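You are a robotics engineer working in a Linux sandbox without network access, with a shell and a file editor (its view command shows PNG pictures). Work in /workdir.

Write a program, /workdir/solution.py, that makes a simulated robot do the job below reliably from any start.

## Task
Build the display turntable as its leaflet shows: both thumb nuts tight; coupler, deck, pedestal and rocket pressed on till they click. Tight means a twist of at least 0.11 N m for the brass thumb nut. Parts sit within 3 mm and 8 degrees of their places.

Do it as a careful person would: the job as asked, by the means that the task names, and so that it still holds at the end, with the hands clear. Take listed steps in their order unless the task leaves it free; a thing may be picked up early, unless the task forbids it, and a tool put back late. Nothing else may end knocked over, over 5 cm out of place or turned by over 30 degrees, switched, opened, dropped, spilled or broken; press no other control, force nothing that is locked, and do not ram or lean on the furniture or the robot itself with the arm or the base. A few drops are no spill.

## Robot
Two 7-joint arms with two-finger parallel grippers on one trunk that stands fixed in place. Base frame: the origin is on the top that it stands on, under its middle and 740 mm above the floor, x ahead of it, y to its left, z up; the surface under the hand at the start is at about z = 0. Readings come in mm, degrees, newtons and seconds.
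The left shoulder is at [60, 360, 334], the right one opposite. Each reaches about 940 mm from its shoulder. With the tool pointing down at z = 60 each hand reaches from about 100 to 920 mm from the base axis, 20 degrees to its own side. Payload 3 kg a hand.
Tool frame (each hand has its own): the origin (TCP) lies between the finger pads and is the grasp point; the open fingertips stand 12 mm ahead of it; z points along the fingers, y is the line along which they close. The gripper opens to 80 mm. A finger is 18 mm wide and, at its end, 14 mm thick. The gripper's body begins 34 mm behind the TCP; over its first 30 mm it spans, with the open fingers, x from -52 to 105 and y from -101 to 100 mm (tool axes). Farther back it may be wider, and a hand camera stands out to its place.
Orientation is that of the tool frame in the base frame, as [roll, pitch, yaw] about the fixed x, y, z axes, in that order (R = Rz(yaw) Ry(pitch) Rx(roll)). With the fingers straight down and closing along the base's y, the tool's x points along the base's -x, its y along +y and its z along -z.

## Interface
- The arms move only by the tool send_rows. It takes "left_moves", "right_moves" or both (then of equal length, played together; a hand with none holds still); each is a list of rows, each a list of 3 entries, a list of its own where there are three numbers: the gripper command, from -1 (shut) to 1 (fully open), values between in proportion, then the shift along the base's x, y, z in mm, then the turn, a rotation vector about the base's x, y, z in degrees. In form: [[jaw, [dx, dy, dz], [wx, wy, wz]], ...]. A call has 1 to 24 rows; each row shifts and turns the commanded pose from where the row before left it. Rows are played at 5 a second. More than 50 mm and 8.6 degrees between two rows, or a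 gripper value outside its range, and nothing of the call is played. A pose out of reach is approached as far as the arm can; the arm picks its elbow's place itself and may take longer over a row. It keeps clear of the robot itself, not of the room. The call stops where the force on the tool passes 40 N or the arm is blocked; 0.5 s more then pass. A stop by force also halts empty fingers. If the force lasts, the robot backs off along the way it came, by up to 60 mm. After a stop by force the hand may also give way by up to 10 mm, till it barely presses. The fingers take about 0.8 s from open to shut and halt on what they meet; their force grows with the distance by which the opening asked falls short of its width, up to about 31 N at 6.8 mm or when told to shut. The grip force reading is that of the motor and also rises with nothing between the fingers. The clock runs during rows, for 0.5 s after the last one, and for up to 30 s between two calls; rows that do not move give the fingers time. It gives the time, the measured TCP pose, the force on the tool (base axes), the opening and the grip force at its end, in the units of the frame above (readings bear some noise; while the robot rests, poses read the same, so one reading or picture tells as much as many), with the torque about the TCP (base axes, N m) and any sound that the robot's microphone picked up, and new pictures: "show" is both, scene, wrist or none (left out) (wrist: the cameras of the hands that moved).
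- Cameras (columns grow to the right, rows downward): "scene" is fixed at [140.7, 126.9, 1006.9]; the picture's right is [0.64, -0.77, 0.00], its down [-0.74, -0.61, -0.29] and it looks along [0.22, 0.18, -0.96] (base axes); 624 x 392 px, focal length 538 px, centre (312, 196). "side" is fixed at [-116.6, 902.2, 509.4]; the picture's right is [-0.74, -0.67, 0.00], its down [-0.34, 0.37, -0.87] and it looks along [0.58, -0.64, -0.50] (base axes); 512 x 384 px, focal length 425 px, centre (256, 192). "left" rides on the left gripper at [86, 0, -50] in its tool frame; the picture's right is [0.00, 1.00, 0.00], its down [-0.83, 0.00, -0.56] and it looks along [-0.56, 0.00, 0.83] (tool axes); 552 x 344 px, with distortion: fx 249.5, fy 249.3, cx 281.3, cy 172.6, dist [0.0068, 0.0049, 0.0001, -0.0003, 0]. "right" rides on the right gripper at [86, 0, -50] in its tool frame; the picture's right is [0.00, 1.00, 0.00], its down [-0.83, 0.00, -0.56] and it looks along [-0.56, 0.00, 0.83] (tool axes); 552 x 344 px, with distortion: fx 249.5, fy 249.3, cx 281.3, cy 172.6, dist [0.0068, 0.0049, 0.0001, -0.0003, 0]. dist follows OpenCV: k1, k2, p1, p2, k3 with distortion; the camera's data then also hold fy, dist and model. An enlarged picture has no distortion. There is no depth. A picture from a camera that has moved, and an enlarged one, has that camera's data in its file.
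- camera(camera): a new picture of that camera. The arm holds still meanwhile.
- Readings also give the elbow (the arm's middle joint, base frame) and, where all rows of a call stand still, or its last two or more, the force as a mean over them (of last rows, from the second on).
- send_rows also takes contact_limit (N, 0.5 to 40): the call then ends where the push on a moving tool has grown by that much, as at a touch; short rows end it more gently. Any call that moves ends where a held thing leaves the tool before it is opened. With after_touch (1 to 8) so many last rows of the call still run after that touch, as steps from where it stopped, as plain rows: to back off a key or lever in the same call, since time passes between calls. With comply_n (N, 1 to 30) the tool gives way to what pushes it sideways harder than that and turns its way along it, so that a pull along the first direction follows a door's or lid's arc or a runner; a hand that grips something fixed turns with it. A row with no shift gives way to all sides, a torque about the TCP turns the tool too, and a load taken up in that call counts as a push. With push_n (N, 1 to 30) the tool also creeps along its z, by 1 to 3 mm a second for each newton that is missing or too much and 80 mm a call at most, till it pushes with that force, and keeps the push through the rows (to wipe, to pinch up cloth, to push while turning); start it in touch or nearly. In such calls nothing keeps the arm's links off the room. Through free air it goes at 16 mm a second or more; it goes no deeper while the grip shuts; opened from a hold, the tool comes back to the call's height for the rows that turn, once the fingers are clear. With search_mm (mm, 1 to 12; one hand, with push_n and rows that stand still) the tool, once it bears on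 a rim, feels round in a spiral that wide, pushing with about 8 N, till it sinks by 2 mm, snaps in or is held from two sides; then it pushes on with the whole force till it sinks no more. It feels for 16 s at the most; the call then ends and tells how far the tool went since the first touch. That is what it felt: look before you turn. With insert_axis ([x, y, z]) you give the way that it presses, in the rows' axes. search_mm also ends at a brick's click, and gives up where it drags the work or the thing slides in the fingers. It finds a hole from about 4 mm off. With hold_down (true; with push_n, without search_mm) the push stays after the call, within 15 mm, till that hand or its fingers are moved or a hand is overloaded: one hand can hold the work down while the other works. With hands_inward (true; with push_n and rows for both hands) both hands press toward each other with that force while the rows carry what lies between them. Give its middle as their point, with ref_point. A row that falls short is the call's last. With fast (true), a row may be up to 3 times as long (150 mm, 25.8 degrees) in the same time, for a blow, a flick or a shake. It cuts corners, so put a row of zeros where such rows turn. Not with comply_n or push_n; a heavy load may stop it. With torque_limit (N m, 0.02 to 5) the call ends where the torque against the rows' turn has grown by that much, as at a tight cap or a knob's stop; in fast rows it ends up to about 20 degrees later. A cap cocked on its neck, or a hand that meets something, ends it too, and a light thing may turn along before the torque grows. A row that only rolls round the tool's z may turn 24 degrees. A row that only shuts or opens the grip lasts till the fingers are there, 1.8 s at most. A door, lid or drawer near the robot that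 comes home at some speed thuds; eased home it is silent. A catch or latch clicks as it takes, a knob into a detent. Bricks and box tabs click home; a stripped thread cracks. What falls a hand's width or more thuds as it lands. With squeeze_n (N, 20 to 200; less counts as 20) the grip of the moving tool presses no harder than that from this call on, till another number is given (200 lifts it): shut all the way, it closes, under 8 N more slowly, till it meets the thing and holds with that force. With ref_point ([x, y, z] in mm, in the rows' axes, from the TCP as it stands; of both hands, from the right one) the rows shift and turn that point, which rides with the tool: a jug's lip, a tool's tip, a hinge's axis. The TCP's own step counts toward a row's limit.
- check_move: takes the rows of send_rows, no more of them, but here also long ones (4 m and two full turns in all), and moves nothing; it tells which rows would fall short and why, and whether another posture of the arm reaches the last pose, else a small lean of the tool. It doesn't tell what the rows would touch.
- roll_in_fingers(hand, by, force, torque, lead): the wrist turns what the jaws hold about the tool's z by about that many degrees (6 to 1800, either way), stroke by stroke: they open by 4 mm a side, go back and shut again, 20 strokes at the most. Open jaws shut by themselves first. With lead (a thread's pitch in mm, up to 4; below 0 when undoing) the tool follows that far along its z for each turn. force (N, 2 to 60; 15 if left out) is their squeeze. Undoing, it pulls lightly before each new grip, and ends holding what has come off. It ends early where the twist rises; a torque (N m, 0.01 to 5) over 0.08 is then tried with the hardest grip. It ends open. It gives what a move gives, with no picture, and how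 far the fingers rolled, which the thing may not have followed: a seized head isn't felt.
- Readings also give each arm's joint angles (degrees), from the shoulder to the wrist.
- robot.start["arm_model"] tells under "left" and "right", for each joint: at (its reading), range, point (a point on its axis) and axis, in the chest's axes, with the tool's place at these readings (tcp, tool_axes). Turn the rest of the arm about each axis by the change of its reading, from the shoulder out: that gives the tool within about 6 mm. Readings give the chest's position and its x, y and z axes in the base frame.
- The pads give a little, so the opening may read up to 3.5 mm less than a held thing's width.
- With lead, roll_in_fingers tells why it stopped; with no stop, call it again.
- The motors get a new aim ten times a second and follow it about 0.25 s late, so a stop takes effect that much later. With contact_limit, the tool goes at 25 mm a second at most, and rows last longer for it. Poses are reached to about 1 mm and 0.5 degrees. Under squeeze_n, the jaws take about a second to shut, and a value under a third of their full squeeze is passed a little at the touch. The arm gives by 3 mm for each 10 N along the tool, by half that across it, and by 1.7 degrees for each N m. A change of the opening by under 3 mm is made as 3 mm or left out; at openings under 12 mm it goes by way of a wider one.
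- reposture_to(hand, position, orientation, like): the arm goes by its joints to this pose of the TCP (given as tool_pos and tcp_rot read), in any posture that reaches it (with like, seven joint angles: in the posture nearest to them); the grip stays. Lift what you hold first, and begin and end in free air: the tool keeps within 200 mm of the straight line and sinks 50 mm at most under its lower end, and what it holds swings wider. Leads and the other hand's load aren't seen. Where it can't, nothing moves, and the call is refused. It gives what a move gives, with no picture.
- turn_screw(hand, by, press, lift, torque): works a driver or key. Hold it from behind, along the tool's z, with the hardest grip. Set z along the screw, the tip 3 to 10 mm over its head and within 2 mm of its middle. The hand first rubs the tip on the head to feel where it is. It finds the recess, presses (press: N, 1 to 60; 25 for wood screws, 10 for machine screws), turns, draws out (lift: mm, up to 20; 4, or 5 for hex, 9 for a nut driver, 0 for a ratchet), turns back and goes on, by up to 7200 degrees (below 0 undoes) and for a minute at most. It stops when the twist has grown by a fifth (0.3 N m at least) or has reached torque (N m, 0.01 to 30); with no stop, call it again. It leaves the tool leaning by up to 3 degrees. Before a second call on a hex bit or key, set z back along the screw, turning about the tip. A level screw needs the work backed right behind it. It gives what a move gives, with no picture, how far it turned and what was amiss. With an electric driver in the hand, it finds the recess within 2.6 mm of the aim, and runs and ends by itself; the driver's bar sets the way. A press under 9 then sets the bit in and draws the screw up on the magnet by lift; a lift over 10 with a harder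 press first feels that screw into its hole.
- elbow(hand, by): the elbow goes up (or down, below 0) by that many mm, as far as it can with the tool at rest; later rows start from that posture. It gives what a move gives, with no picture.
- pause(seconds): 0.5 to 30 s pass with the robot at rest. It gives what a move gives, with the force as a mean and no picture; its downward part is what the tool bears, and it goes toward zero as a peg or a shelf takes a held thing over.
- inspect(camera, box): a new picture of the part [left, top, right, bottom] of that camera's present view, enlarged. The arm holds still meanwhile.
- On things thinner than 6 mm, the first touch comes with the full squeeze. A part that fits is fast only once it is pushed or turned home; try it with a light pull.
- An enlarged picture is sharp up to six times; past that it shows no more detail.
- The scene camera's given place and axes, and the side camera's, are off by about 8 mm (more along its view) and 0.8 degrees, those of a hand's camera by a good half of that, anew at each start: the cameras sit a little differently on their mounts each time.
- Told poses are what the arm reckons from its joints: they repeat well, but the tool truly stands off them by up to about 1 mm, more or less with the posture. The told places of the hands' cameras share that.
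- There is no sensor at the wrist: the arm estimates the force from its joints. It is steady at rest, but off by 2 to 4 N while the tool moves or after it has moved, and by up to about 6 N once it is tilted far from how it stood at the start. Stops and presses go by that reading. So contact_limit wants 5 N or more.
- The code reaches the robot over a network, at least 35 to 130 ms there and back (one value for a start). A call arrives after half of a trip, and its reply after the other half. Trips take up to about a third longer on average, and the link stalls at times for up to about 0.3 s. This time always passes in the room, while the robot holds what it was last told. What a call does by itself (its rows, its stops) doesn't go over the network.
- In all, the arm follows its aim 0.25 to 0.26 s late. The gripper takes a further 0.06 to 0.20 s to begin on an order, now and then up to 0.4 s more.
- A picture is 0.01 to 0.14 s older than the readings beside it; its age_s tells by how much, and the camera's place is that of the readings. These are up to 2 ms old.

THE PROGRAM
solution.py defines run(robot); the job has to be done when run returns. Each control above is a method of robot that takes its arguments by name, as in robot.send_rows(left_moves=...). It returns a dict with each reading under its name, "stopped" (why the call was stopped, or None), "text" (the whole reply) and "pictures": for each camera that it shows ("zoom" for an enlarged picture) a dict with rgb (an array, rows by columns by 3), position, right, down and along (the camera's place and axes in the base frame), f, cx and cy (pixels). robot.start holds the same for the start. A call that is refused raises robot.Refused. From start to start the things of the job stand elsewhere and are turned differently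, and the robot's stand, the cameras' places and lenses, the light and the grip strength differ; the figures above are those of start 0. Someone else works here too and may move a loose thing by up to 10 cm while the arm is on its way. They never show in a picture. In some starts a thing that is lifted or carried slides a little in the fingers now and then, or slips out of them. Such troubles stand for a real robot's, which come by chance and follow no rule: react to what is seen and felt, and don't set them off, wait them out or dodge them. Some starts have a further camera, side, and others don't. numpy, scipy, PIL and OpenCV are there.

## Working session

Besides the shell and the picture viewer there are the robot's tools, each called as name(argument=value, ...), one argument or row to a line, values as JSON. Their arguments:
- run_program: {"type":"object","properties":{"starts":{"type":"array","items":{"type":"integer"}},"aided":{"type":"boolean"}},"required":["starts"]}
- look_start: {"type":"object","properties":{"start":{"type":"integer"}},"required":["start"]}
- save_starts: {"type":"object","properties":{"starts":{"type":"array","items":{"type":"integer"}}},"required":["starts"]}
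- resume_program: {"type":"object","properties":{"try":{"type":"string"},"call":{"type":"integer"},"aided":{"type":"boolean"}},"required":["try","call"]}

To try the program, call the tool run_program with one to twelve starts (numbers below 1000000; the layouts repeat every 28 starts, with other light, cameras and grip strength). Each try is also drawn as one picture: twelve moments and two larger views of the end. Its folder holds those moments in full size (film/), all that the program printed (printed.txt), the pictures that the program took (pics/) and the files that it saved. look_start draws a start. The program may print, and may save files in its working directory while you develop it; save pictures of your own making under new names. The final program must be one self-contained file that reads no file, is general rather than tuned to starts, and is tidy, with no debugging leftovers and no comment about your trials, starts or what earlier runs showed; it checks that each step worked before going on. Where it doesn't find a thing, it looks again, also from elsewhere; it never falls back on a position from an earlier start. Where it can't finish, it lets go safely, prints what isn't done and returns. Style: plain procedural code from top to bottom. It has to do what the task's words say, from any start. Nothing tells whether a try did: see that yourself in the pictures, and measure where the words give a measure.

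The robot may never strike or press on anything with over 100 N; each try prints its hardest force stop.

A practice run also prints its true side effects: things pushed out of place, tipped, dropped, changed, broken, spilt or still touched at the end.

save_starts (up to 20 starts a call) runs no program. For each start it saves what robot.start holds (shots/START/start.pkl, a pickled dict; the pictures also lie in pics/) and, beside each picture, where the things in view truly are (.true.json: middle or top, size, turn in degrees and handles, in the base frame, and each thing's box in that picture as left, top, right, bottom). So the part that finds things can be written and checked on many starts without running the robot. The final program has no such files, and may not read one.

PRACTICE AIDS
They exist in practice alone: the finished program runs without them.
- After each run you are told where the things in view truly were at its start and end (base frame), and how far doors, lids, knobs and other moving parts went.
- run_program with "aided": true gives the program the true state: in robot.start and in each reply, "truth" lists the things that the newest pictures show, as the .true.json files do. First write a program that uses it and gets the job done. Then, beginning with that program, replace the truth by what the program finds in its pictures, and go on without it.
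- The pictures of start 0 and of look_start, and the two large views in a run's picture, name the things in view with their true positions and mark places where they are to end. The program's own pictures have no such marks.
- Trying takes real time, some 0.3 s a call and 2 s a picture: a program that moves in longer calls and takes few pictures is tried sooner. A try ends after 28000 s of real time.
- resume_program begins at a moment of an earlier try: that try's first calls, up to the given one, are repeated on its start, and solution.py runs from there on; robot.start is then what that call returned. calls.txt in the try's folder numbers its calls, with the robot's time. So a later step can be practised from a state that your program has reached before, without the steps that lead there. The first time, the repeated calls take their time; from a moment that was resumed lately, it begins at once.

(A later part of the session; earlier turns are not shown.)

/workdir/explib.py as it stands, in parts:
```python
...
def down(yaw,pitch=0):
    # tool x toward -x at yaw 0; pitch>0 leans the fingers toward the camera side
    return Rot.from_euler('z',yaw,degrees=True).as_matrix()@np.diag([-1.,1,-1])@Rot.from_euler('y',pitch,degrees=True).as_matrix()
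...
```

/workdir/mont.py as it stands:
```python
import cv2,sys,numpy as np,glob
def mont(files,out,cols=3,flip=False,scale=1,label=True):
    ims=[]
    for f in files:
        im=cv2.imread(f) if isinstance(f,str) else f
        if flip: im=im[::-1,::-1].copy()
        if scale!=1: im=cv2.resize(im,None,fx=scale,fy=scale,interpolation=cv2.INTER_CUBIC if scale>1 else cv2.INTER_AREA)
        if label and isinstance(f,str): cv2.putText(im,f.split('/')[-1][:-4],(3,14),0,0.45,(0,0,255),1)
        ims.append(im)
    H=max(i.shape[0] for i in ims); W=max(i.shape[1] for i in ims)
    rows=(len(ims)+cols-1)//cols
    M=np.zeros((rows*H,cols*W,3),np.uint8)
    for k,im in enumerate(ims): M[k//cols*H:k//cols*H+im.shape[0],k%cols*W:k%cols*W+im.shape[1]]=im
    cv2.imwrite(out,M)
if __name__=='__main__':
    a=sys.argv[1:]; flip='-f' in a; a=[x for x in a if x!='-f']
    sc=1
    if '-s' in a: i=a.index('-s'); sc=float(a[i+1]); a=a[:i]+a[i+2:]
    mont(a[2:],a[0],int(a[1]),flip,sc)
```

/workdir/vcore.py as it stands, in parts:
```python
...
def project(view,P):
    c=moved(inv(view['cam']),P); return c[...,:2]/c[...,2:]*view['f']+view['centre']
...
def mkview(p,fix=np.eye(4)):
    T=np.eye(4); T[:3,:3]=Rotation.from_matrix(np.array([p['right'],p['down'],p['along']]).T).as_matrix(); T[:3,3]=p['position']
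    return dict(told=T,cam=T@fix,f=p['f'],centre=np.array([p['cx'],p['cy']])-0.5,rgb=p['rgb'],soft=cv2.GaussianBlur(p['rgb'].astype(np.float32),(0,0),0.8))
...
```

View /workdir/v/a.png

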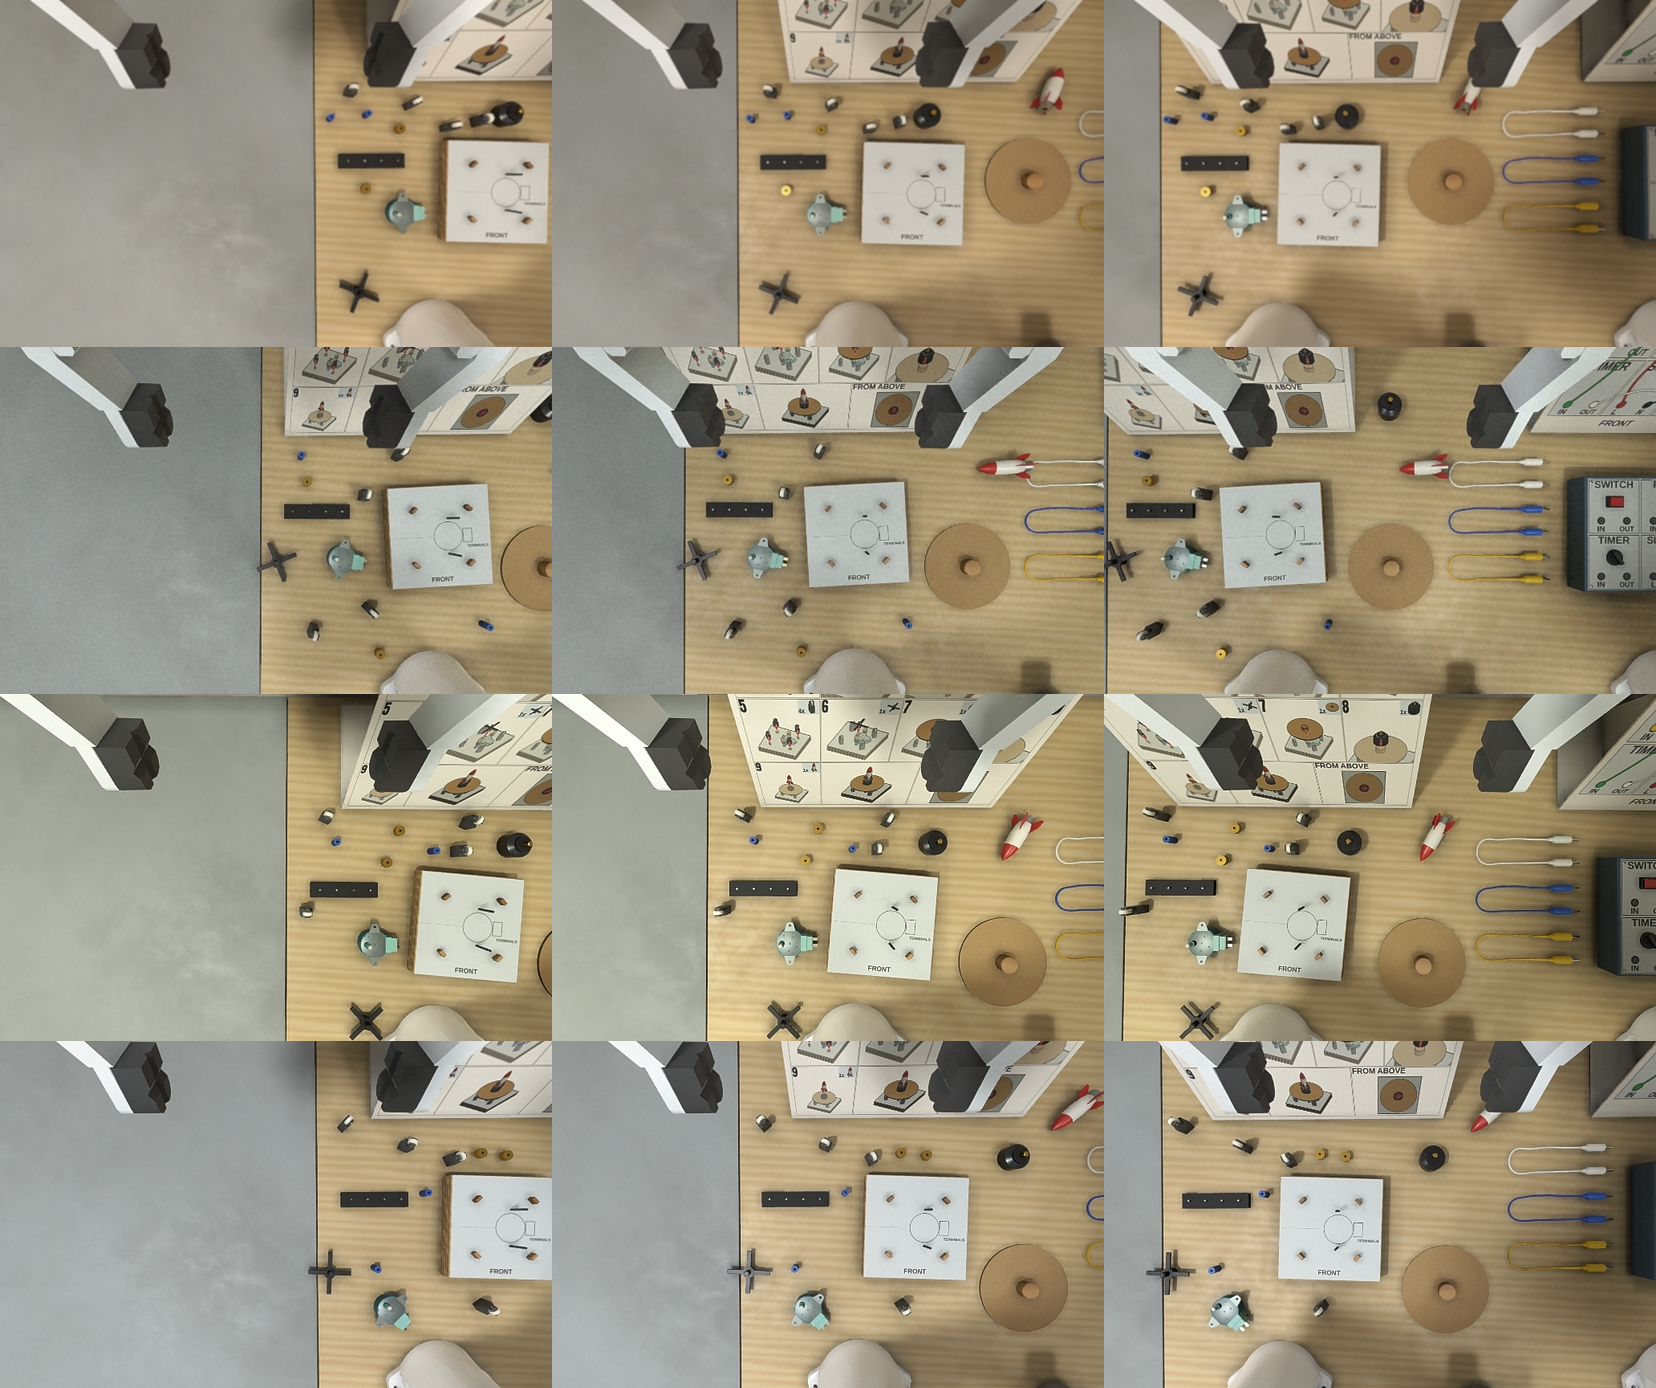

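View /workdir/v/b.png

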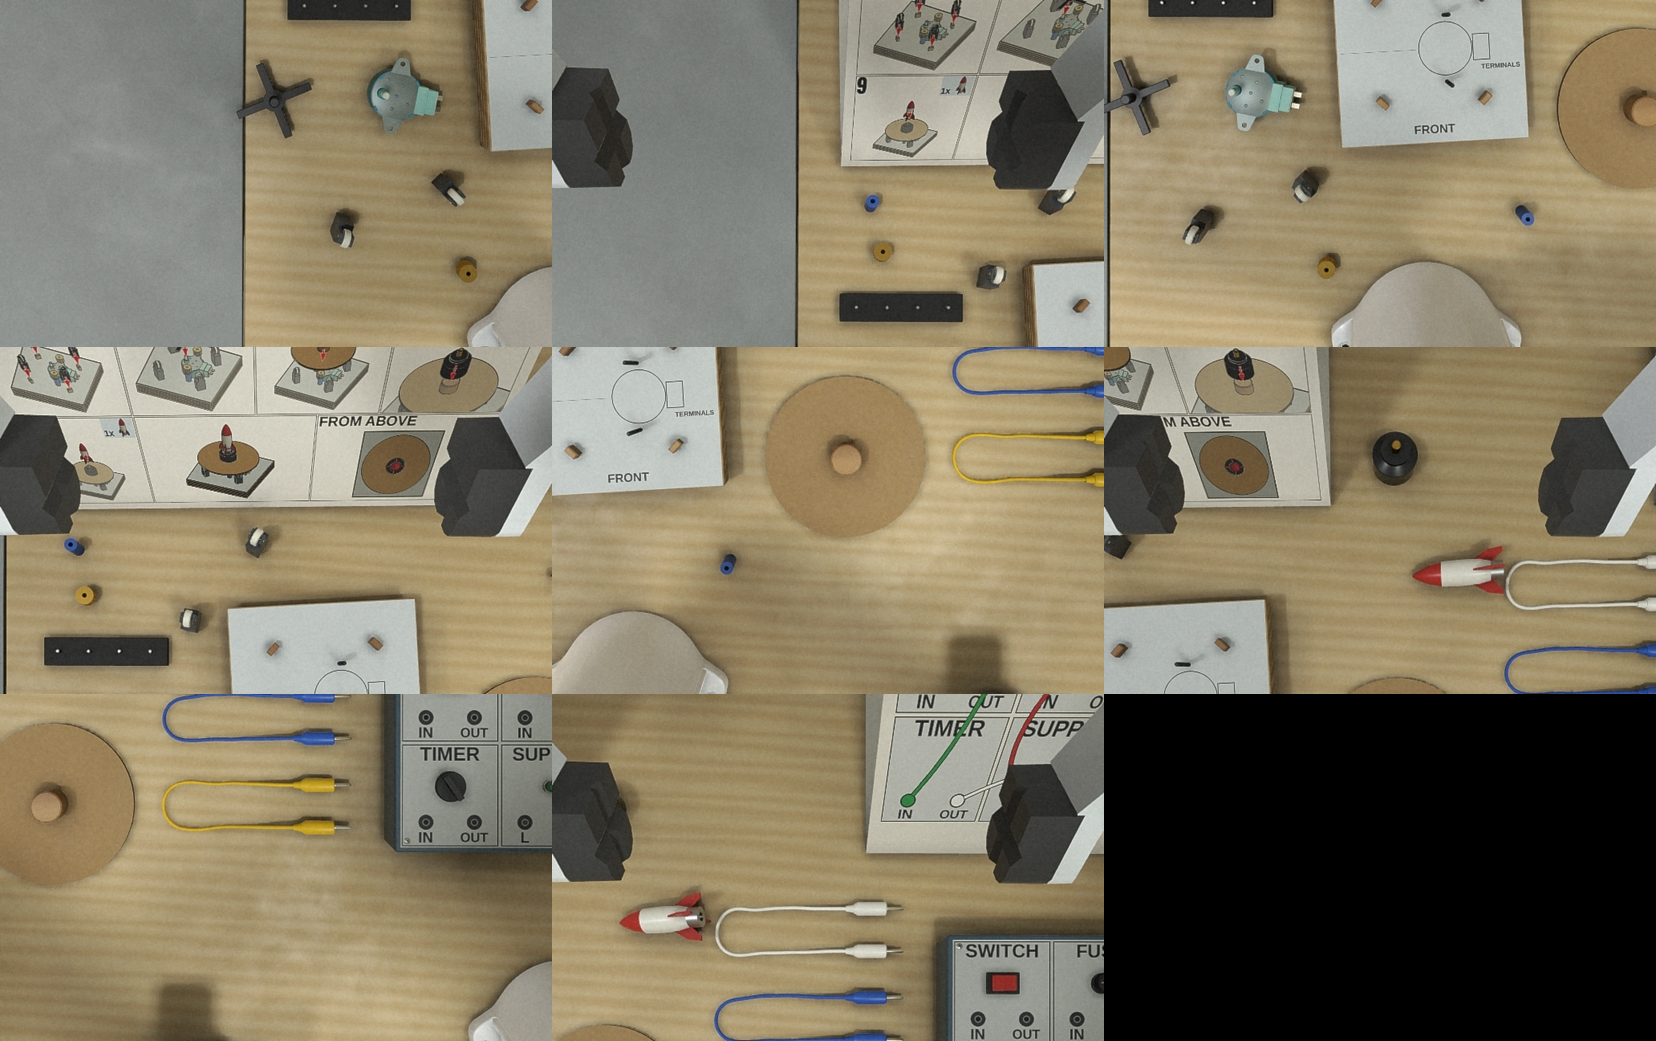

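run_program(
  starts=[34,36,37,38,39,40,42,43,45,48,50,53],
  aided=true,
)

```text
start 34: the program ran to its end; ended at 23 s after 39 calls; force stops 0; side effects: none; picture: runs/032_start34/film.png
truly, at the start (base frame, mm): square turntable plinth middle [300.0, 118.0, 28.0], turned -92.0 degrees; teal gear motor middle [231.0, 279.0, 18.0], turned -88.0 degrees; nylon spacer middle [430.0, 140.0, 10.0], turned 41.0 degrees; nylon spacer middle [145.0, 206.0, 10.0], turned -98.0 degrees; roller post middle [384.0, 376.0, 21.0], turned -111.0 degrees; roller post middle [550.0, 388.0, 21.0], turned -60.0 degrees; roller post middle [478.0, 412.0, 21.0], turned -146.0 degrees; roller post middle [329.0, -35.0, 21.0], turned 41.0 degrees; brass thumb nut middle [392.0, 270.0, 7.0], turned 13.0 degrees; brass thumb nut middle [397.0, 318.0, 7.0], turned 133.0 degrees; cross coupler middle [205.0, 431.0, 13.0], turned -98.0 degrees; round card deck middle [201.0, -98.0, 10.0], turned -10.0 degrees; round pedestal middle [122.0, 49.0, 21.0], turned -26.0 degrees; model rocket middle [484.0, -155.0, 15.0], turned -149.0 degrees; turntable leaflet middle [584.0, 120.0, 133.0], turned -90.0 degrees; pin rack middle [340.0, 325.0, 7.0], turned -90.0 degrees
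truly, at the end (base frame, mm): square turntable plinth middle [300.0, 118.0, 28.0], turned -92.0 degrees; teal gear motor middle [231.0, 279.0, 18.0], turned -88.0 degrees; nylon spacer middle [430.0, 140.0, 10.0], turned 41.0 degrees; nylon spacer middle [145.0, 206.0, 10.0], turned -98.0 degrees; roller post middle [384.0, 376.0, 21.0], turned -111.0 degrees; roller post middle [550.0, 388.0, 21.0], turned -60.0 degrees; roller post middle [478.0, 412.0, 21.0], turned -146.0 degrees; roller post middle [329.0, -35.0, 21.0], turned 41.0 degrees; brass thumb nut middle [392.0, 270.0, 7.0], turned 13.0 degrees; brass thumb nut middle [397.0, 318.0, 7.0], turned 133.0 degrees; cross coupler middle [205.0, 431.0, 13.0], turned -98.0 degrees; round card deck middle [201.0, -98.0, 10.0], turned -10.0 degrees; round pedestal middle [122.0, 49.0, 21.0], turned -26.0 degrees; model rocket middle [484.0, -155.0, 15.0], turned -149.0 degrees; pin rack middle [340.0, 325.0, 7.0], turned -90.0 degrees; turntable leaflet middle [584.0, 120.0, 133.0], turned -90.0 degrees

start 36: the program ran to its end; ended at 22 s after 39 calls; force stops 0; side effects: none; picture: runs/032_start36/film.png
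truly, at the start (base frame, mm): square turntable plinth middle [314.0, 158.0, 28.0], turned -87.0 degrees; teal gear motor middle [289.0, 333.0, 18.0], turned -98.0 degrees; nylon spacer middle [468.0, 305.0, 10.0], turned -141.0 degrees; nylon spacer middle [437.0, 220.0, 10.0], turned 47.0 degrees; roller post middle [556.0, 442.0, 21.0], turned -93.0 degrees; roller post middle [460.0, 268.0, 21.0], turned -141.0 degrees; roller post middle [483.0, 201.0, 21.0], turned 43.0 degrees; roller post middle [169.0, 402.0, 21.0], turned 82.0 degrees; brass thumb nut middle [487.0, 371.0, 7.0], turned -151.0 degrees; brass thumb nut middle [361.0, 294.0, 7.0], turned -68.0 degrees; cross coupler middle [298.0, 447.0, 13.0], turned -81.0 degrees; round card deck middle [243.0, -46.0, 10.0], turned -10.0 degrees; round pedestal middle [401.0, -80.0, 21.0], turned -78.0 degrees; model rocket middle [480.0, 65.0, 15.0], turned 156.0 degrees; pin rack middle [390.0, 375.0, 7.0], turned -90.0 degrees; turntable leaflet middle [634.0, 170.0, 133.0], turned -90.0 degrees
truly, at the end (base frame, mm): square turntable plinth middle [314.0, 158.0, 28.0], turned -87.0 degrees; teal gear motor middle [289.0, 333.0, 18.0], turned -98.0 degrees; nylon spacer middle [468.0, 305.0, 10.0], turned -141.0 degrees; nylon spacer middle [437.0, 220.0, 10.0], turned 47.0 degrees; roller post middle [556.0, 442.0, 21.0], turned -93.0 degrees; roller post middle [460.0, 268.0, 21.0], turned -141.0 degrees; roller post middle [483.0, 201.0, 21.0], turned 43.0 degrees; roller post middle [169.0, 402.0, 21.0], turned 82.0 degrees; brass thumb nut middle [487.0, 371.0, 7.0], turned -151.0 degrees; brass thumb nut middle [361.0, 294.0, 7.0], turned -68.0 degrees; cross coupler middle [298.0, 447.0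, 13.0], turned -81.0 degrees; round card deck middle [243.0, -46.0, 10.0], turned -10.0 degrees; round pedestal middle [401.0, -80.0, 21.0], turned -78.0 degrees; model rocket middle [480.0, 65.0, 15.0], turned 156.0 degrees; pin rack middle [390.0, 375.0, 7.0], turned -90.0 degrees; turntable leaflet middle [634.0, 170.0, 133.0], turned -90.0 degrees

start 37: the program ran to its end; ended at 19 s after 39 calls; force stops 0; side effects: none; picture: runs/032_start37/film.png
truly, at the start (base frame, mm): square turntable plinth middle [290.0, 420.0, 28.0], turned -90.0 degrees; teal gear motor middle [252.0, 587.0, 18.0], turned -89.0 degrees; nylon spacer middle [420.0, 556.0, 10.0], turned 71.0 degrees; nylon spacer middle [461.0, 632.0, 10.0], turned -26.0 degrees; roller post middle [119.0, 483.0, 21.0], turned -92.0 degrees; roller post middle [525.0, 662.0, 21.0], turned 172.0 degrees; roller post middle [449.0, 506.0, 21.0], turned 138.0 degrees; roller post middle [314.0, 280.0, 21.0], turned 46.0 degrees; brass thumb nut middle [255.0, 679.0, 7.0], turned -40.0 degrees; brass thumb nut middle [154.0, 550.0, 7.0], turned 176.0 degrees; cross coupler middle [92.0, 657.0, 13.0], turned 159.0 degrees; round card deck middle [161.0, 201.0, 10.0], turned -106.0 degrees; round pedestal middle [356.0, 212.0, 21.0], turned 81.0 degrees; model rocket middle [422.0, 139.0, 13.0], turned 109.0 degrees; white patch lead middle [411.0, 28.0, 3.0]; white banana plug middle [432.0, -68.0, 6.0], turned 0.0 degrees
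truly, at the end (base frame, mm): square turntable plinth middle [290.0, 420.0, 28.0], turned -90.0 degrees; teal gear motor middle [252.0, 587.0, 18.0], turned -89.0 degrees; nylon spacer middle [420.0, 556.0, 10.0], turned 71.0 degrees; nylon spacer middle [461.0, 632.0, 10.0], turned -26.0 degrees; roller post middle [119.0, 483.0, 21.0], turned -92.0 degrees; roller post middle [525.0, 662.0, 21.0], turned 172.0 degrees; roller post middle [449.0, 506.0, 21.0], turned 138.0 degrees; roller post middle [314.0, 280.0, 21.0], turned 46.0 degrees; brass thumb nut middle [255.0, 679.0, 7.0], turned -40.0 degrees; brass thumb nut middle [154.0, 550.0, 7.0], turned 176.0 degrees; cross coupler middle [92.0, 657.0, 13.0], turned 159.0 degrees; round card deck middle [161.0, 201.0, 10.0], turned -106.0 degrees; round pedestal middle [356.0, 212.0, 21.0], turned 81.0 degrees; model rocket middle [422.0, 139.0, 13.0], turned 109.0 degrees; white banana plug middle [432.0, -68.0, 6.0], turned 0.0 degrees; white banana plug middle [390.0, -68.0, 6.0], turned 0.0 degrees

start 38: the program ran to its end; ended at 22 s after 39 calls; force stops 0; side effects: none; picture: runs/032_start38/film.png
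truly, at the start (base frame, mm): square turntable plinth middle [340.0, 170.0, 28.0], turned -90.0 degrees; teal gear motor middle [185.0, 286.0, 18.0], turned 157.0 degrees; nylon spacer middle [470.0, 285.0, 18.0], turned -57.0 degrees; nylon spacer middle [462.0, 457.0, 10.0], turned -116.0 degrees; roller post middle [490.0, 111.0, 21.0], turned 81.0 degrees; roller post middle [351.0, 378.0, 21.0], turned -117.0 degrees; roller post middle [401.0, 388.0, 21.0], turned -105.0 degrees; roller post middle [309.0, 304.0, 21.0], turned -133.0 degrees; brass thumb nut middle [190.0, 161.0, 7.0], turned -111.0 degrees; brass thumb nut middle [518.0, 429.0, 7.0], turned 119.0 degrees; cross coupler middle [183.0, 453.0, 13.0], turned -167.0 degrees; round card deck middle [267.0, -50.0, 10.0], turned 19.0 degrees; round pedestal middle [477.0, 220.0, 21.0], turned 1.0 degrees; model rocket middle [592.0, -126.0, 15.0], turned 169.0 degrees; turntable leaflet middle [634.0, 170.0, 133.0], turned -90.0 degrees; pin rack middle [478.0, 338.0, 7.0], turned -113.0 degrees
truly, at the end (base frame, mm): square turntable plinth middle [340.0, 170.0, 28.0], turned -90.0 degrees; teal gear motor middle [185.0, 286.0, 18.0], turned 157.0 degrees; nylon spacer middle [470.0, 285.0, 18.0], turned -57.0 degrees; nylon spacer middle [462.0, 457.0, 10.0], turned -116.0 degrees; roller post middle [490.0, 111.0, 21.0], turned 81.0 degrees; roller post middle [351.0, 378.0, 21.0], turned -117.0 degrees; roller post middle [401.0, 388.0, 21.0], turned -105.0 degrees; roller post middle [309.0, 304.0, 21.0], turned -133.0 degrees; brass thumb nut middle [190.0, 161.0, 7.0], turned -111.0 degrees; brass thumb nut middle [518.0, 429.0, 7.0], turned 119.0 degrees; cross coupler middle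 [183.0, 453.0, 13.0], turned -167.0 degrees; round card deck middle [267.0, -50.0, 10.0], turned 19.0 degrees; round pedestal middle [477.0, 220.0, 21.0], turned 1.0 degrees; model rocket middle [592.0, -126.0, 15.0], turned 169.0 degrees; pin rack middle [478.0, 338.0, 7.0], turned -113.0 degrees; turntable leaflet middle [634.0, 170.0, 133.0], turned -90.0 degrees

start 39: the program ran to its end; ended at 23 s after 39 calls; force stops 0; side effects: none; picture: runs/032_start39/film.png
truly, at the start (base frame, mm): square turntable plinth middle [264.0, 164.0, 28.0], turned -178.0 degrees; teal gear motor middle [434.0, 228.0, 18.0], turned 142.0 degrees; nylon spacer middle [509.0, 385.0, 10.0], turned 73.0 degrees; nylon spacer middle [291.0, 332.0, 10.0], turned -142.0 degrees; roller post middle [607.0, 368.0, 21.0], turned -178.0 degrees; roller post middle [459.0, 373.0, 21.0], turned -173.0 degrees; roller post middle [501.0, 326.0, 21.0], turned -85.0 degrees; roller post middle [292.0, 292.0, 21.0], turned 44.0 degrees; brass thumb nut middle [398.0, 314.0, 9.0], turned 81.0 degrees; brass thumb nut middle [550.0, 446.0, 7.0], turned 136.0 degrees; cross coupler middle [212.0, 387.0, 13.0], turned -136.0 degrees; round card deck middle [317.0, -47.0, 10.0], turned -84.0 degrees; round pedestal middle [459.0, 117.0, 21.0], turned 58.0 degrees; model rocket middle [483.0, -84.0, 44.0], turned -30.0 degrees; turntable leaflet middle [630.0, 115.0, 133.0], turned -91.0 degrees; pin rack middle [379.0, 366.0, 7.0], turned -99.0 degrees
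truly, at the end (base frame, mm): square turntable plinth middle [264.0, 164.0, 28.0], turned -178.0 degrees; teal gear motor middle [434.0, 228.0, 18.0], turned 142.0 degrees; nylon spacer middle [509.0, 385.0, 10.0], turned 73.0 degrees; nylon spacer middle [291.0, 332.0, 10.0], turned -142.0 degrees; roller post middle [607.0, 368.0, 21.0], turned -178.0 degrees; roller post middle [459.0, 373.0, 21.0], turned -173.0 degrees; roller post middle [501.0, 326.0, 21.0], turned -85.0 degrees; roller post middle [292.0, 292.0, 21.0], turned 44.0 degrees; brass thumb nut middle [398.0, 314.0, 9.0], turned 81.0 degrees; brass thumb nut middle [550.0, 446.0, 7.0], turned 136.0 degrees; cross coupler middle [212.0, 387.0, 13.0], turned -136.0 degrees; round card deck middle [317.0, -47.0, 10.0], turned -84.0 degrees; round pedestal middle [459.0, 117.0, 21.0], turned 58.0 degrees; model rocket middle [483.0, -84.0, 44.0], turned -30.0 degrees; pin rack middle [379.0, 366.0, 7.0], turned -99.0 degrees; motor test rig middle [350.0, -520.0, 30.0], turned -90.0 degrees

start 40: the program ran to its end; ended at 24 s after 39 calls; force stops 0; side effects: none; picture: runs/032_start40/film.png
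truly, at the start (base frame, mm): square turntable plinth middle [333.0, 473.0, 28.0], turned -85.0 degrees; teal gear motor middle [325.0, 623.0, 18.0], turned 0.0 degrees; nylon spacer middle [525.0, 708.0, 10.0], turned 163.0 degrees; nylon spacer middle [409.0, 315.0, 10.0], turned -86.0 degrees; roller post middle [201.0, 687.0, 21.0], turned 137.0 degrees; roller post middle [172.0, 554.0, 21.0], turned -17.0 degrees; roller post middle [97.0, 703.0, 21.0], turned -18.0 degrees; roller post middle [490.0, 558.0, 21.0], turned 16.0 degrees; brass thumb nut middle [461.0, 384.0, 7.0], turned 1.0 degrees; brass thumb nut middle [481.0, 466.0, 7.0], turned -27.0 degrees; cross coupler middle [306.0, 745.0, 13.0], turned 61.0 degrees; round card deck middle [226.0, 254.0, 10.0], turned -19.0 degrees; round pedestal middle [478.0, 297.0, 21.0], turned -83.0 degrees; model rocket middle [532.0, 186.0, 15.0], turned -151.0 degrees; white banana plug middle [482.0, -18.0, 6.0], turned 0.0 degrees; white patch lead middle [461.0, 78.0, 3.0]
truly, at the end (base frame, mm): square turntable plinth middle [333.0, 473.0, 28.0], turned -85.0 degrees; teal gear motor middle [325.0, 623.0, 18.0], turned 0.0 degrees; nylon spacer middle [525.0, 708.0, 10.0], turned 163.0 degrees; nylon spacer middle [409.0, 315.0, 10.0], turned -86.0 degrees; roller post middle [201.0, 687.0, 21.0], turned 137.0 degrees; roller post middle [172.0, 554.0, 21.0], turned -17.0 degrees; roller post middle [97.0, 703.0, 21.0], turned -18.0 degrees; roller post middle [490.0, 558.0, 21.0], turned 16.0 degrees; brass thumb nut middle [461.0, 384.0, 7.0], turned 1.0 degrees; brass thumb nut middle [481.0, 466.0, 7.0], turned -27.0 degrees; cross coupler middle [306.0, 745.0, 13.0], turned 61.0 degrees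; round card deck middle [226.0, 254.0, 10.0], turned -19.0 degrees; round pedestal middle [478.0, 297.0, 21.0], turned -83.0 degrees; model rocket middle [532.0, 186.0, 15.0], turned -151.0 degrees; pin rack middle [390.0, 675.0, 7.0], turned -90.0 degrees; turntable leaflet middle [634.0, 470.0, 133.0], turned -90.0 degrees

start 42: the program ran to its end; ended at 21 s after 39 calls; force stops 0; side effects: none; picture: runs/032_start42/film.png
truly, at the start (base frame, mm): square turntable plinth middle [292.0, 118.0, 28.0], turned -88.0 degrees; teal gear motor middle [240.0, 276.0, 18.0], turned -96.0 degrees; nylon spacer middle [456.0, 299.0, 10.0], turned 152.0 degrees; nylon spacer middle [415.0, 74.0, 10.0], turned -175.0 degrees; roller post middle [323.0, 244.0, 21.0], turned -25.0 degrees; roller post middle [396.0, 299.0, 21.0], turned -171.0 degrees; roller post middle [131.0, 216.0, 21.0], turned 61.0 degrees; roller post middle [426.0, 137.0, 21.0], turned -16.0 degrees; brass thumb nut middle [455.0, 200.0, 7.0], turned 62.0 degrees; brass thumb nut middle [330.0, 316.0, 9.0], turned 90.0 degrees; cross coupler middle [242.0, 372.0, 13.0], turned -1.0 degrees; round card deck middle [257.0, -76.0, 10.0], turned -175.0 degrees; round pedestal middle [407.0, -30.0, 21.0], turned -70.0 degrees; model rocket middle [429.0, -129.0, 15.0], turned 114.0 degrees; turntable leaflet middle [582.0, 120.0, 133.0], turned -90.0 degrees; pin rack middle [355.0, 334.0, 7.0], turned -89.0 degrees
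truly, at the end (base frame, mm): square turntable plinth middle [292.0, 118.0, 28.0], turned -88.0 degrees; teal gear motor middle [240.0, 276.0, 18.0], turned -96.0 degrees; nylon spacer middle [456.0, 299.0, 10.0], turned 152.0 degrees; nylon spacer middle [415.0, 74.0, 10.0], turned -175.0 degrees; roller post middle [323.0, 244.0, 21.0], turned -25.0 degrees; roller post middle [396.0, 299.0, 21.0], turned -171.0 degrees; roller post middle [131.0, 216.0, 21.0], turned 61.0 degrees; roller post middle [426.0, 137.0, 21.0], turned -16.0 degrees; brass thumb nut middle [455.0, 200.0, 7.0], turned 62.0 degrees; cross coupler middle [242.0, 372.0, 13.0], turned -1.0 degrees; round card deck middle [257.0, -76.0, 10.0], turned -175.0 degrees; round pedestal middle [407.0, -30.0, 21.0], turned -70.0 degrees; model rocket middle [429.0, -129.0, 15.0], turned 114.0 degrees; pin rack middle [355.0, 334.0, 7.0], turned -89.0 degrees; turntable leaflet middle [582.0, 120.0, 133.0], turned -90.0 degrees; wiring chart middle [584.0, -570.0, 133.0], turned -90.0 degrees

start 43: the program ran to its end; ended at 24 s after 39 calls; force stops 0; side effects: none; picture: runs/032_start43/film.png
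truly, at the start (base frame, mm): square turntable plinth middle [232.0, 112.0, 28.0], turned 5.0 degrees; teal gear motor middle [259.0, 265.0, 18.0], turned -93.0 degrees; nylon spacer middle [444.0, 146.0, 10.0], turned -66.0 degrees; nylon spacer middle [358.0, 23.0, 10.0], turned -157.0 degrees; roller post middle [458.0, 372.0, 21.0], turned 40.0 degrees; roller post middle [374.0, 128.0, 21.0], turned -74.0 degrees; roller post middle [398.0, 229.0, 21.0], turned -55.0 degrees; roller post middle [439.0, 42.0, 21.0], turned 8.0 degrees; brass thumb nut middle [159.0, 265.0, 7.0], turned 116.0 degrees; brass thumb nut middle [404.0, 304.0, 7.0], turned -115.0 degrees; cross coupler middle [193.0, 364.0, 13.0], turned -9.0 degrees; round card deck middle [248.0, -108.0, 10.0], turned -76.0 degrees; round pedestal middle [539.0, -141.0, 21.0], turned -77.0 degrees; model rocket middle [415.0, -141.0, 15.0], turned 55.0 degrees; turntable leaflet middle [578.0, 126.0, 133.0], turned -90.0 degrees; pin rack middle [340.0, 325.0, 7.0], turned -90.0 degrees
truly, at the end (base frame, mm): square turntable plinth middle [232.0, 112.0, 28.0], turned 5.0 degrees; teal gear motor middle [259.0, 265.0, 18.0], turned -93.0 degrees; nylon spacer middle [444.0, 146.0, 10.0], turned -66.0 degrees; nylon spacer middle [358.0, 23.0, 10.0], turned -157.0 degrees; roller post middle [458.0, 372.0, 21.0], turned 40.0 degrees; roller post middle [374.0, 128.0, 21.0], turned -74.0 degrees; roller post middle [398.0, 229.0, 21.0], turned -55.0 degrees; roller post middle [439.0, 42.0, 21.0], turned 8.0 degrees; brass thumb nut middle [159.0, 265.0, 7.0], turned 116.0 degrees; brass thumb nut middle [404.0, 304.0, 7.0], turned -115.0 degrees; cross coupler middle [193.0, 364.0, 13.0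], turned -9.0 degrees; round card deck middle [248.0, -108.0, 10.0], turned -76.0 degrees; round pedestal middle [539.0, -141.0, 21.0], turned -77.0 degrees; model rocket middle [415.0, -141.0, 15.0], turned 55.0 degrees; pin rack middle [340.0, 325.0, 7.0], turned -90.0 degrees; wiring chart middle [584.0, -570.0, 133.0], turned -90.0 degrees

start 45: the program ran to its end; ended at 23 s after 39 calls; force stops 0; side effects: none; picture: runs/032_start45/film.png
truly, at the start (base frame, mm): square turntable plinth middle [312.0, 452.0, 28.0], turned -89.0 degrees; teal gear motor middle [286.0, 633.0, 18.0], turned -106.0 degrees; nylon spacer middle [572.0, 732.0, 10.0], turned -17.0 degrees; nylon spacer middle [501.0, 456.0, 10.0], turned -138.0 degrees; roller post middle [400.0, 577.0, 21.0], turned 59.0 degrees; roller post middle [489.0, 498.0, 21.0], turned -154.0 degrees; roller post middle [458.0, 725.0, 21.0], turned 6.0 degrees; roller post middle [464.0, 555.0, 21.0], turned -8.0 degrees; brass thumb nut middle [464.0, 428.0, 7.0], turned -38.0 degrees; brass thumb nut middle [135.0, 688.0, 7.0], turned -48.0 degrees; cross coupler middle [246.0, 744.0, 13.0], turned -170.0 degrees; round card deck middle [302.0, 257.0, 10.0], turned -96.0 degrees; round pedestal middle [437.0, 288.0, 21.0], turned -77.0 degrees; model rocket middle [493.0, 195.0, 15.0], turned -99.0 degrees; white patch lead middle [461.0, 78.0, 3.0]; white banana plug middle [482.0, -18.0, 6.0], turned 0.0 degrees
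truly, at the end (base frame, mm): square turntable plinth middle [312.0, 452.0, 28.0], turned -89.0 degrees; teal gear motor middle [286.0, 633.0, 18.0], turned -106.0 degrees; nylon spacer middle [572.0, 732.0, 10.0], turned -17.0 degrees; nylon spacer middle [501.0, 456.0, 10.0], turned -138.0 degrees; roller post middle [400.0, 577.0, 21.0], turned 59.0 degrees; roller post middle [489.0, 498.0, 21.0], turned -154.0 degrees; roller post middle [458.0, 725.0, 21.0], turned 6.0 degrees; roller post middle [464.0, 555.0, 21.0], turned -8.0 degrees; brass thumb nut middle [464.0, 428.0, 7.0], turned -38.0 degrees; brass thumb nut middle [135.0, 688.0, 7.0], turned -48.0 degrees; cross coupler middle [246.0, 744.0, 13.0], turned -170.0 degrees; round card deck middle [302.0, 257.0, 10.0], turned -96.0 degrees; round pedestal middle [437.0, 288.0, 21.0], turned -77.0 degrees; model rocket middle [493.0, 195.0, 15.0], turned -99.0 degrees; pin rack middle [390.0, 675.0, 7.0], turned -90.0 degrees; turntable leaflet middle [634.0, 470.0, 133.0], turned -90.0 degrees

start 48: the program ran to its end; ended at 23 s after 39 calls; force stops 0; side effects: none; picture: runs/032_start48/film.png
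truly, at the start (base frame, mm): square turntable plinth middle [320.0, 164.0, 28.0], turned -94.0 degrees; teal gear motor middle [297.0, 346.0, 18.0], turned -90.0 degrees; nylon spacer middle [489.0, 348.0, 10.0], turned 45.0 degrees; nylon spacer middle [465.0, 397.0, 10.0], turned -137.0 degrees; roller post middle [561.0, 428.0, 21.0], turned -45.0 degrees; roller post middle [437.0, 357.0, 21.0], turned -120.0 degrees; roller post middle [483.0, 441.0, 21.0], turned 41.0 degrees; roller post middle [491.0, 118.0, 21.0], turned 119.0 degrees; brass thumb nut middle [383.0, 295.0, 9.0], turned -175.0 degrees; brass thumb nut middle [451.0, 315.0, 7.0], turned 4.0 degrees; cross coupler middle [193.0, 361.0, 13.0], turned 119.0 degrees; round card deck middle [196.0, -49.0, 10.0], turned 0.0 degrees; round pedestal middle [461.0, 225.0, 21.0], turned -172.0 degrees; model rocket middle [406.0, -69.0, 15.0], turned 81.0 degrees; turntable leaflet middle [634.0, 170.0, 133.0], turned -90.0 degrees; pin rack middle [390.0, 375.0, 7.0], turned -90.0 degrees
truly, at the end (base frame, mm): square turntable plinth middle [320.0, 164.0, 28.0], turned -94.0 degrees; teal gear motor middle [297.0, 346.0, 18.0], turned -90.0 degrees; nylon spacer middle [489.0, 348.0, 10.0], turned 45.0 degrees; nylon spacer middle [465.0, 397.0, 10.0], turned -137.0 degrees; roller post middle [561.0, 428.0, 21.0], turned -45.0 degrees; roller post middle [437.0, 357.0, 21.0], turned -120.0 degrees; roller post middle [483.0, 441.0, 21.0], turned 41.0 degrees; roller post middle [491.0, 118.0, 21.0], turned 119.0 degrees; brass thumb nut middle [383.0, 295.0, 9.0], turned -175.0 degrees; brass thumb nut middle [451.0, 315.0, 7.0], turned 4.0 degrees; cross coupler middle [193.0, 361.0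, 13.0], turned 119.0 degrees; round card deck middle [196.0, -49.0, 10.0], turned 0.0 degrees; round pedestal middle [461.0, 225.0, 21.0], turned -172.0 degrees; model rocket middle [406.0, -69.0, 15.0], turned 81.0 degrees; pin rack middle [390.0, 375.0, 7.0], turned -90.0 degrees; turntable leaflet middle [634.0, 170.0, 133.0], turned -90.0 degrees

start 50: the program ran to its end; ended at 21 s after 39 calls; force stops 0; side effects: none; picture: runs/032_start50/film.png
truly, at the start (base frame, mm): square turntable plinth middle [339.0, 192.0, 28.0], turned -88.0 degrees; teal gear motor middle [304.0, 415.0, 18.0], turned 15.0 degrees; nylon spacer middle [501.0, 212.0, 10.0], turned -48.0 degrees; nylon spacer middle [342.0, 332.0, 10.0], turned -166.0 degrees; roller post middle [160.0, 313.0, 21.0], turned 178.0 degrees; roller post middle [457.0, 235.0, 21.0], turned 3.0 degrees; roller post middle [497.0, 248.0, 21.0], turned 141.0 degrees; roller post middle [454.0, 369.0, 21.0], turned 165.0 degrees; brass thumb nut middle [477.0, 328.0, 7.0], turned -48.0 degrees; brass thumb nut middle [491.0, 140.0, 7.0], turned -98.0 degrees; cross coupler middle [479.0, 463.0, 13.0], turned -93.0 degrees; round card deck middle [155.0, -8.0, 10.0], turned 86.0 degrees; round pedestal middle [285.0, -101.0, 21.0], turned 23.0 degrees; model rocket middle [429.0, -14.0, 15.0], turned 99.0 degrees; wiring chart middle [634.0, -520.0, 133.0], turned -90.0 degrees; white banana plug middle [482.0, -318.0, 6.0], turned 0.0 degrees
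truly, at the end (base frame, mm): square turntable plinth middle [339.0, 192.0, 28.0], turned -88.0 degrees; teal gear motor middle [304.0, 415.0, 18.0], turned 15.0 degrees; nylon spacer middle [501.0, 212.0, 10.0], turned -48.0 degrees; nylon spacer middle [342.0, 332.0, 10.0], turned -166.0 degrees; roller post middle [160.0, 313.0, 21.0], turned 178.0 degrees; roller post middle [457.0, 235.0, 21.0], turned 3.0 degrees; roller post middle [497.0, 248.0, 21.0], turned 141.0 degrees; roller post middle [454.0, 369.0, 21.0], turned 165.0 degrees; brass thumb nut middle [477.0, 328.0, 7.0], turned -48.0 degrees; brass thumb nut middle [491.0, 140.0, 7.0], turned -98.0 degrees; cross coupler middle [479.0, 463.0, 13.0], turned -93.0 degrees; round card deck middle [155.0, -8.0, 10.0], turned 86.0 degrees; round pedestal middle [285.0, -101.0, 21.0], turned 23.0 degrees; model rocket middle [429.0, -14.0, 15.0], turned 99.0 degrees; pin rack middle [390.0, 375.0, 7.0], turned -90.0 degrees; turntable leaflet middle [634.0, 170.0, 133.0], turned -90.0 degrees

start 53: the program ran to its end; ended at 22 s after 39 calls; force stops 0; side effects: none; picture: runs/032_start53/film.png
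truly, at the start (base frame, mm): square turntable plinth middle [344.0, 468.0, 28.0], turned -91.0 degrees; teal gear motor middle [319.0, 616.0, 18.0], turned -92.0 degrees; nylon spacer middle [491.0, 647.0, 10.0], turned 144.0 degrees; nylon spacer middle [207.0, 603.0, 10.0], turned 58.0 degrees; roller post middle [125.0, 620.0, 21.0], turned 33.0 degrees; roller post middle [487.0, 580.0, 21.0], turned 163.0 degrees; roller post middle [467.0, 463.0, 21.0], turned 15.0 degrees; roller post middle [477.0, 733.0, 21.0], turned 37.0 degrees; brass thumb nut middle [438.0, 623.0, 7.0], turned 126.0 degrees; brass thumb nut middle [485.0, 356.0, 7.0], turned -53.0 degrees; cross coupler middle [156.0, 715.0, 13.0], turned 92.0 degrees; round card deck middle [307.0, 240.0, 10.0], turned -93.0 degrees; round pedestal middle [547.0, 162.0, 21.0], turned -66.0 degrees; model rocket middle [457.0, 207.0, 44.0], turned -77.0 degrees; turntable leaflet middle [634.0, 470.0, 133.0], turned -90.0 degrees; white patch lead middle [461.0, 78.0, 3.0]
truly, at the end (base frame, mm): square turntable plinth middle [344.0, 468.0, 28.0], turned -91.0 degrees; teal gear motor middle [319.0, 616.0, 18.0], turned -92.0 degrees; nylon spacer middle [491.0, 647.0, 10.0], turned 144.0 degrees; nylon spacer middle [207.0, 603.0, 10.0], turned 58.0 degrees; roller post middle [125.0, 620.0, 21.0], turned 33.0 degrees; roller post middle [487.0, 580.0, 21.0], turned 163.0 degrees; roller post middle [467.0, 463.0, 21.0], turned 15.0 degrees; roller post middle [477.0, 733.0, 21.0], turned 37.0 degrees; brass thumb nut middle [438.0, 623.0, 7.0], turned 126.0 degrees; brass thumb nut middle [485.0, 356.0, 7.0], turned -53.0 degrees; cross coupler middle [156.0, 715.0, 13.0], turned 92.0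 degrees; round card deck middle [307.0, 240.0, 10.0], turned -93.0 degrees; round pedestal middle [547.0, 162.0, 21.0], turned -66.0 degrees; model rocket middle [457.0, 207.0, 44.0], turned -77.0 degrees; pin rack middle [390.0, 675.0, 7.0], turned -90.0 degrees; turntable leaflet middle [634.0, 470.0, 133.0], turned -90.0 degrees
```

```bash
cd /workdir
ls runs | tail -16; du -sh runs
```

```text
031_start28
031_start29
031_start30
031_start31
032_start34
032_start36
032_start37
032_start38
032_start39
032_start40
032_start42
032_start43
032_start45
032_start48
032_start50
032_start53
895M	runs
```

```bash
cd /workdir && cat > crops.py <<'EOF'
import pickle,cv2,numpy as np,glob
from vcore import *
from mont import mont
ims=[]; runs=sorted(glob.glob('runs/03[12]_*'))
DD=[pickle.load(open(r+'/L.pkl','rb')) for r in runs]
for name,size in (('spacer',45),('nut',45),('post',60),('pedestal',70),('coupler',100),('motor',100),('rocket',110),('deck',190)):
    for D in DD:
        ts=[t for t in D['truth'] if t['name'].endswith(name)]; t=max(ts,key=lambda t:(t['tilt'],t['centre'][2]))
        best=None
        for p in D['L']:
            if p['name']!='z2': continue
            v=mkview(p); u=project(v,t['centre']); d=np.abs(u-[276,173]).max() if 30<u[1]<317 else 1e9
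            if best is None or d<best[0]: best=d,v,u
        _,v,u=best; s=size*v['f']/460
        ims.append(cv2.resize(cv2.getRectSubPix(v['rgb'][:,:,::-1].copy(),(int(s),int(s)),tuple(map(float,u))),(104,104),interpolation=cv2.INTER_CUBIC))
mont(ims,'v/a.png',len(DD))
EOF
python3 crops.py
```

```text
(no output)
```

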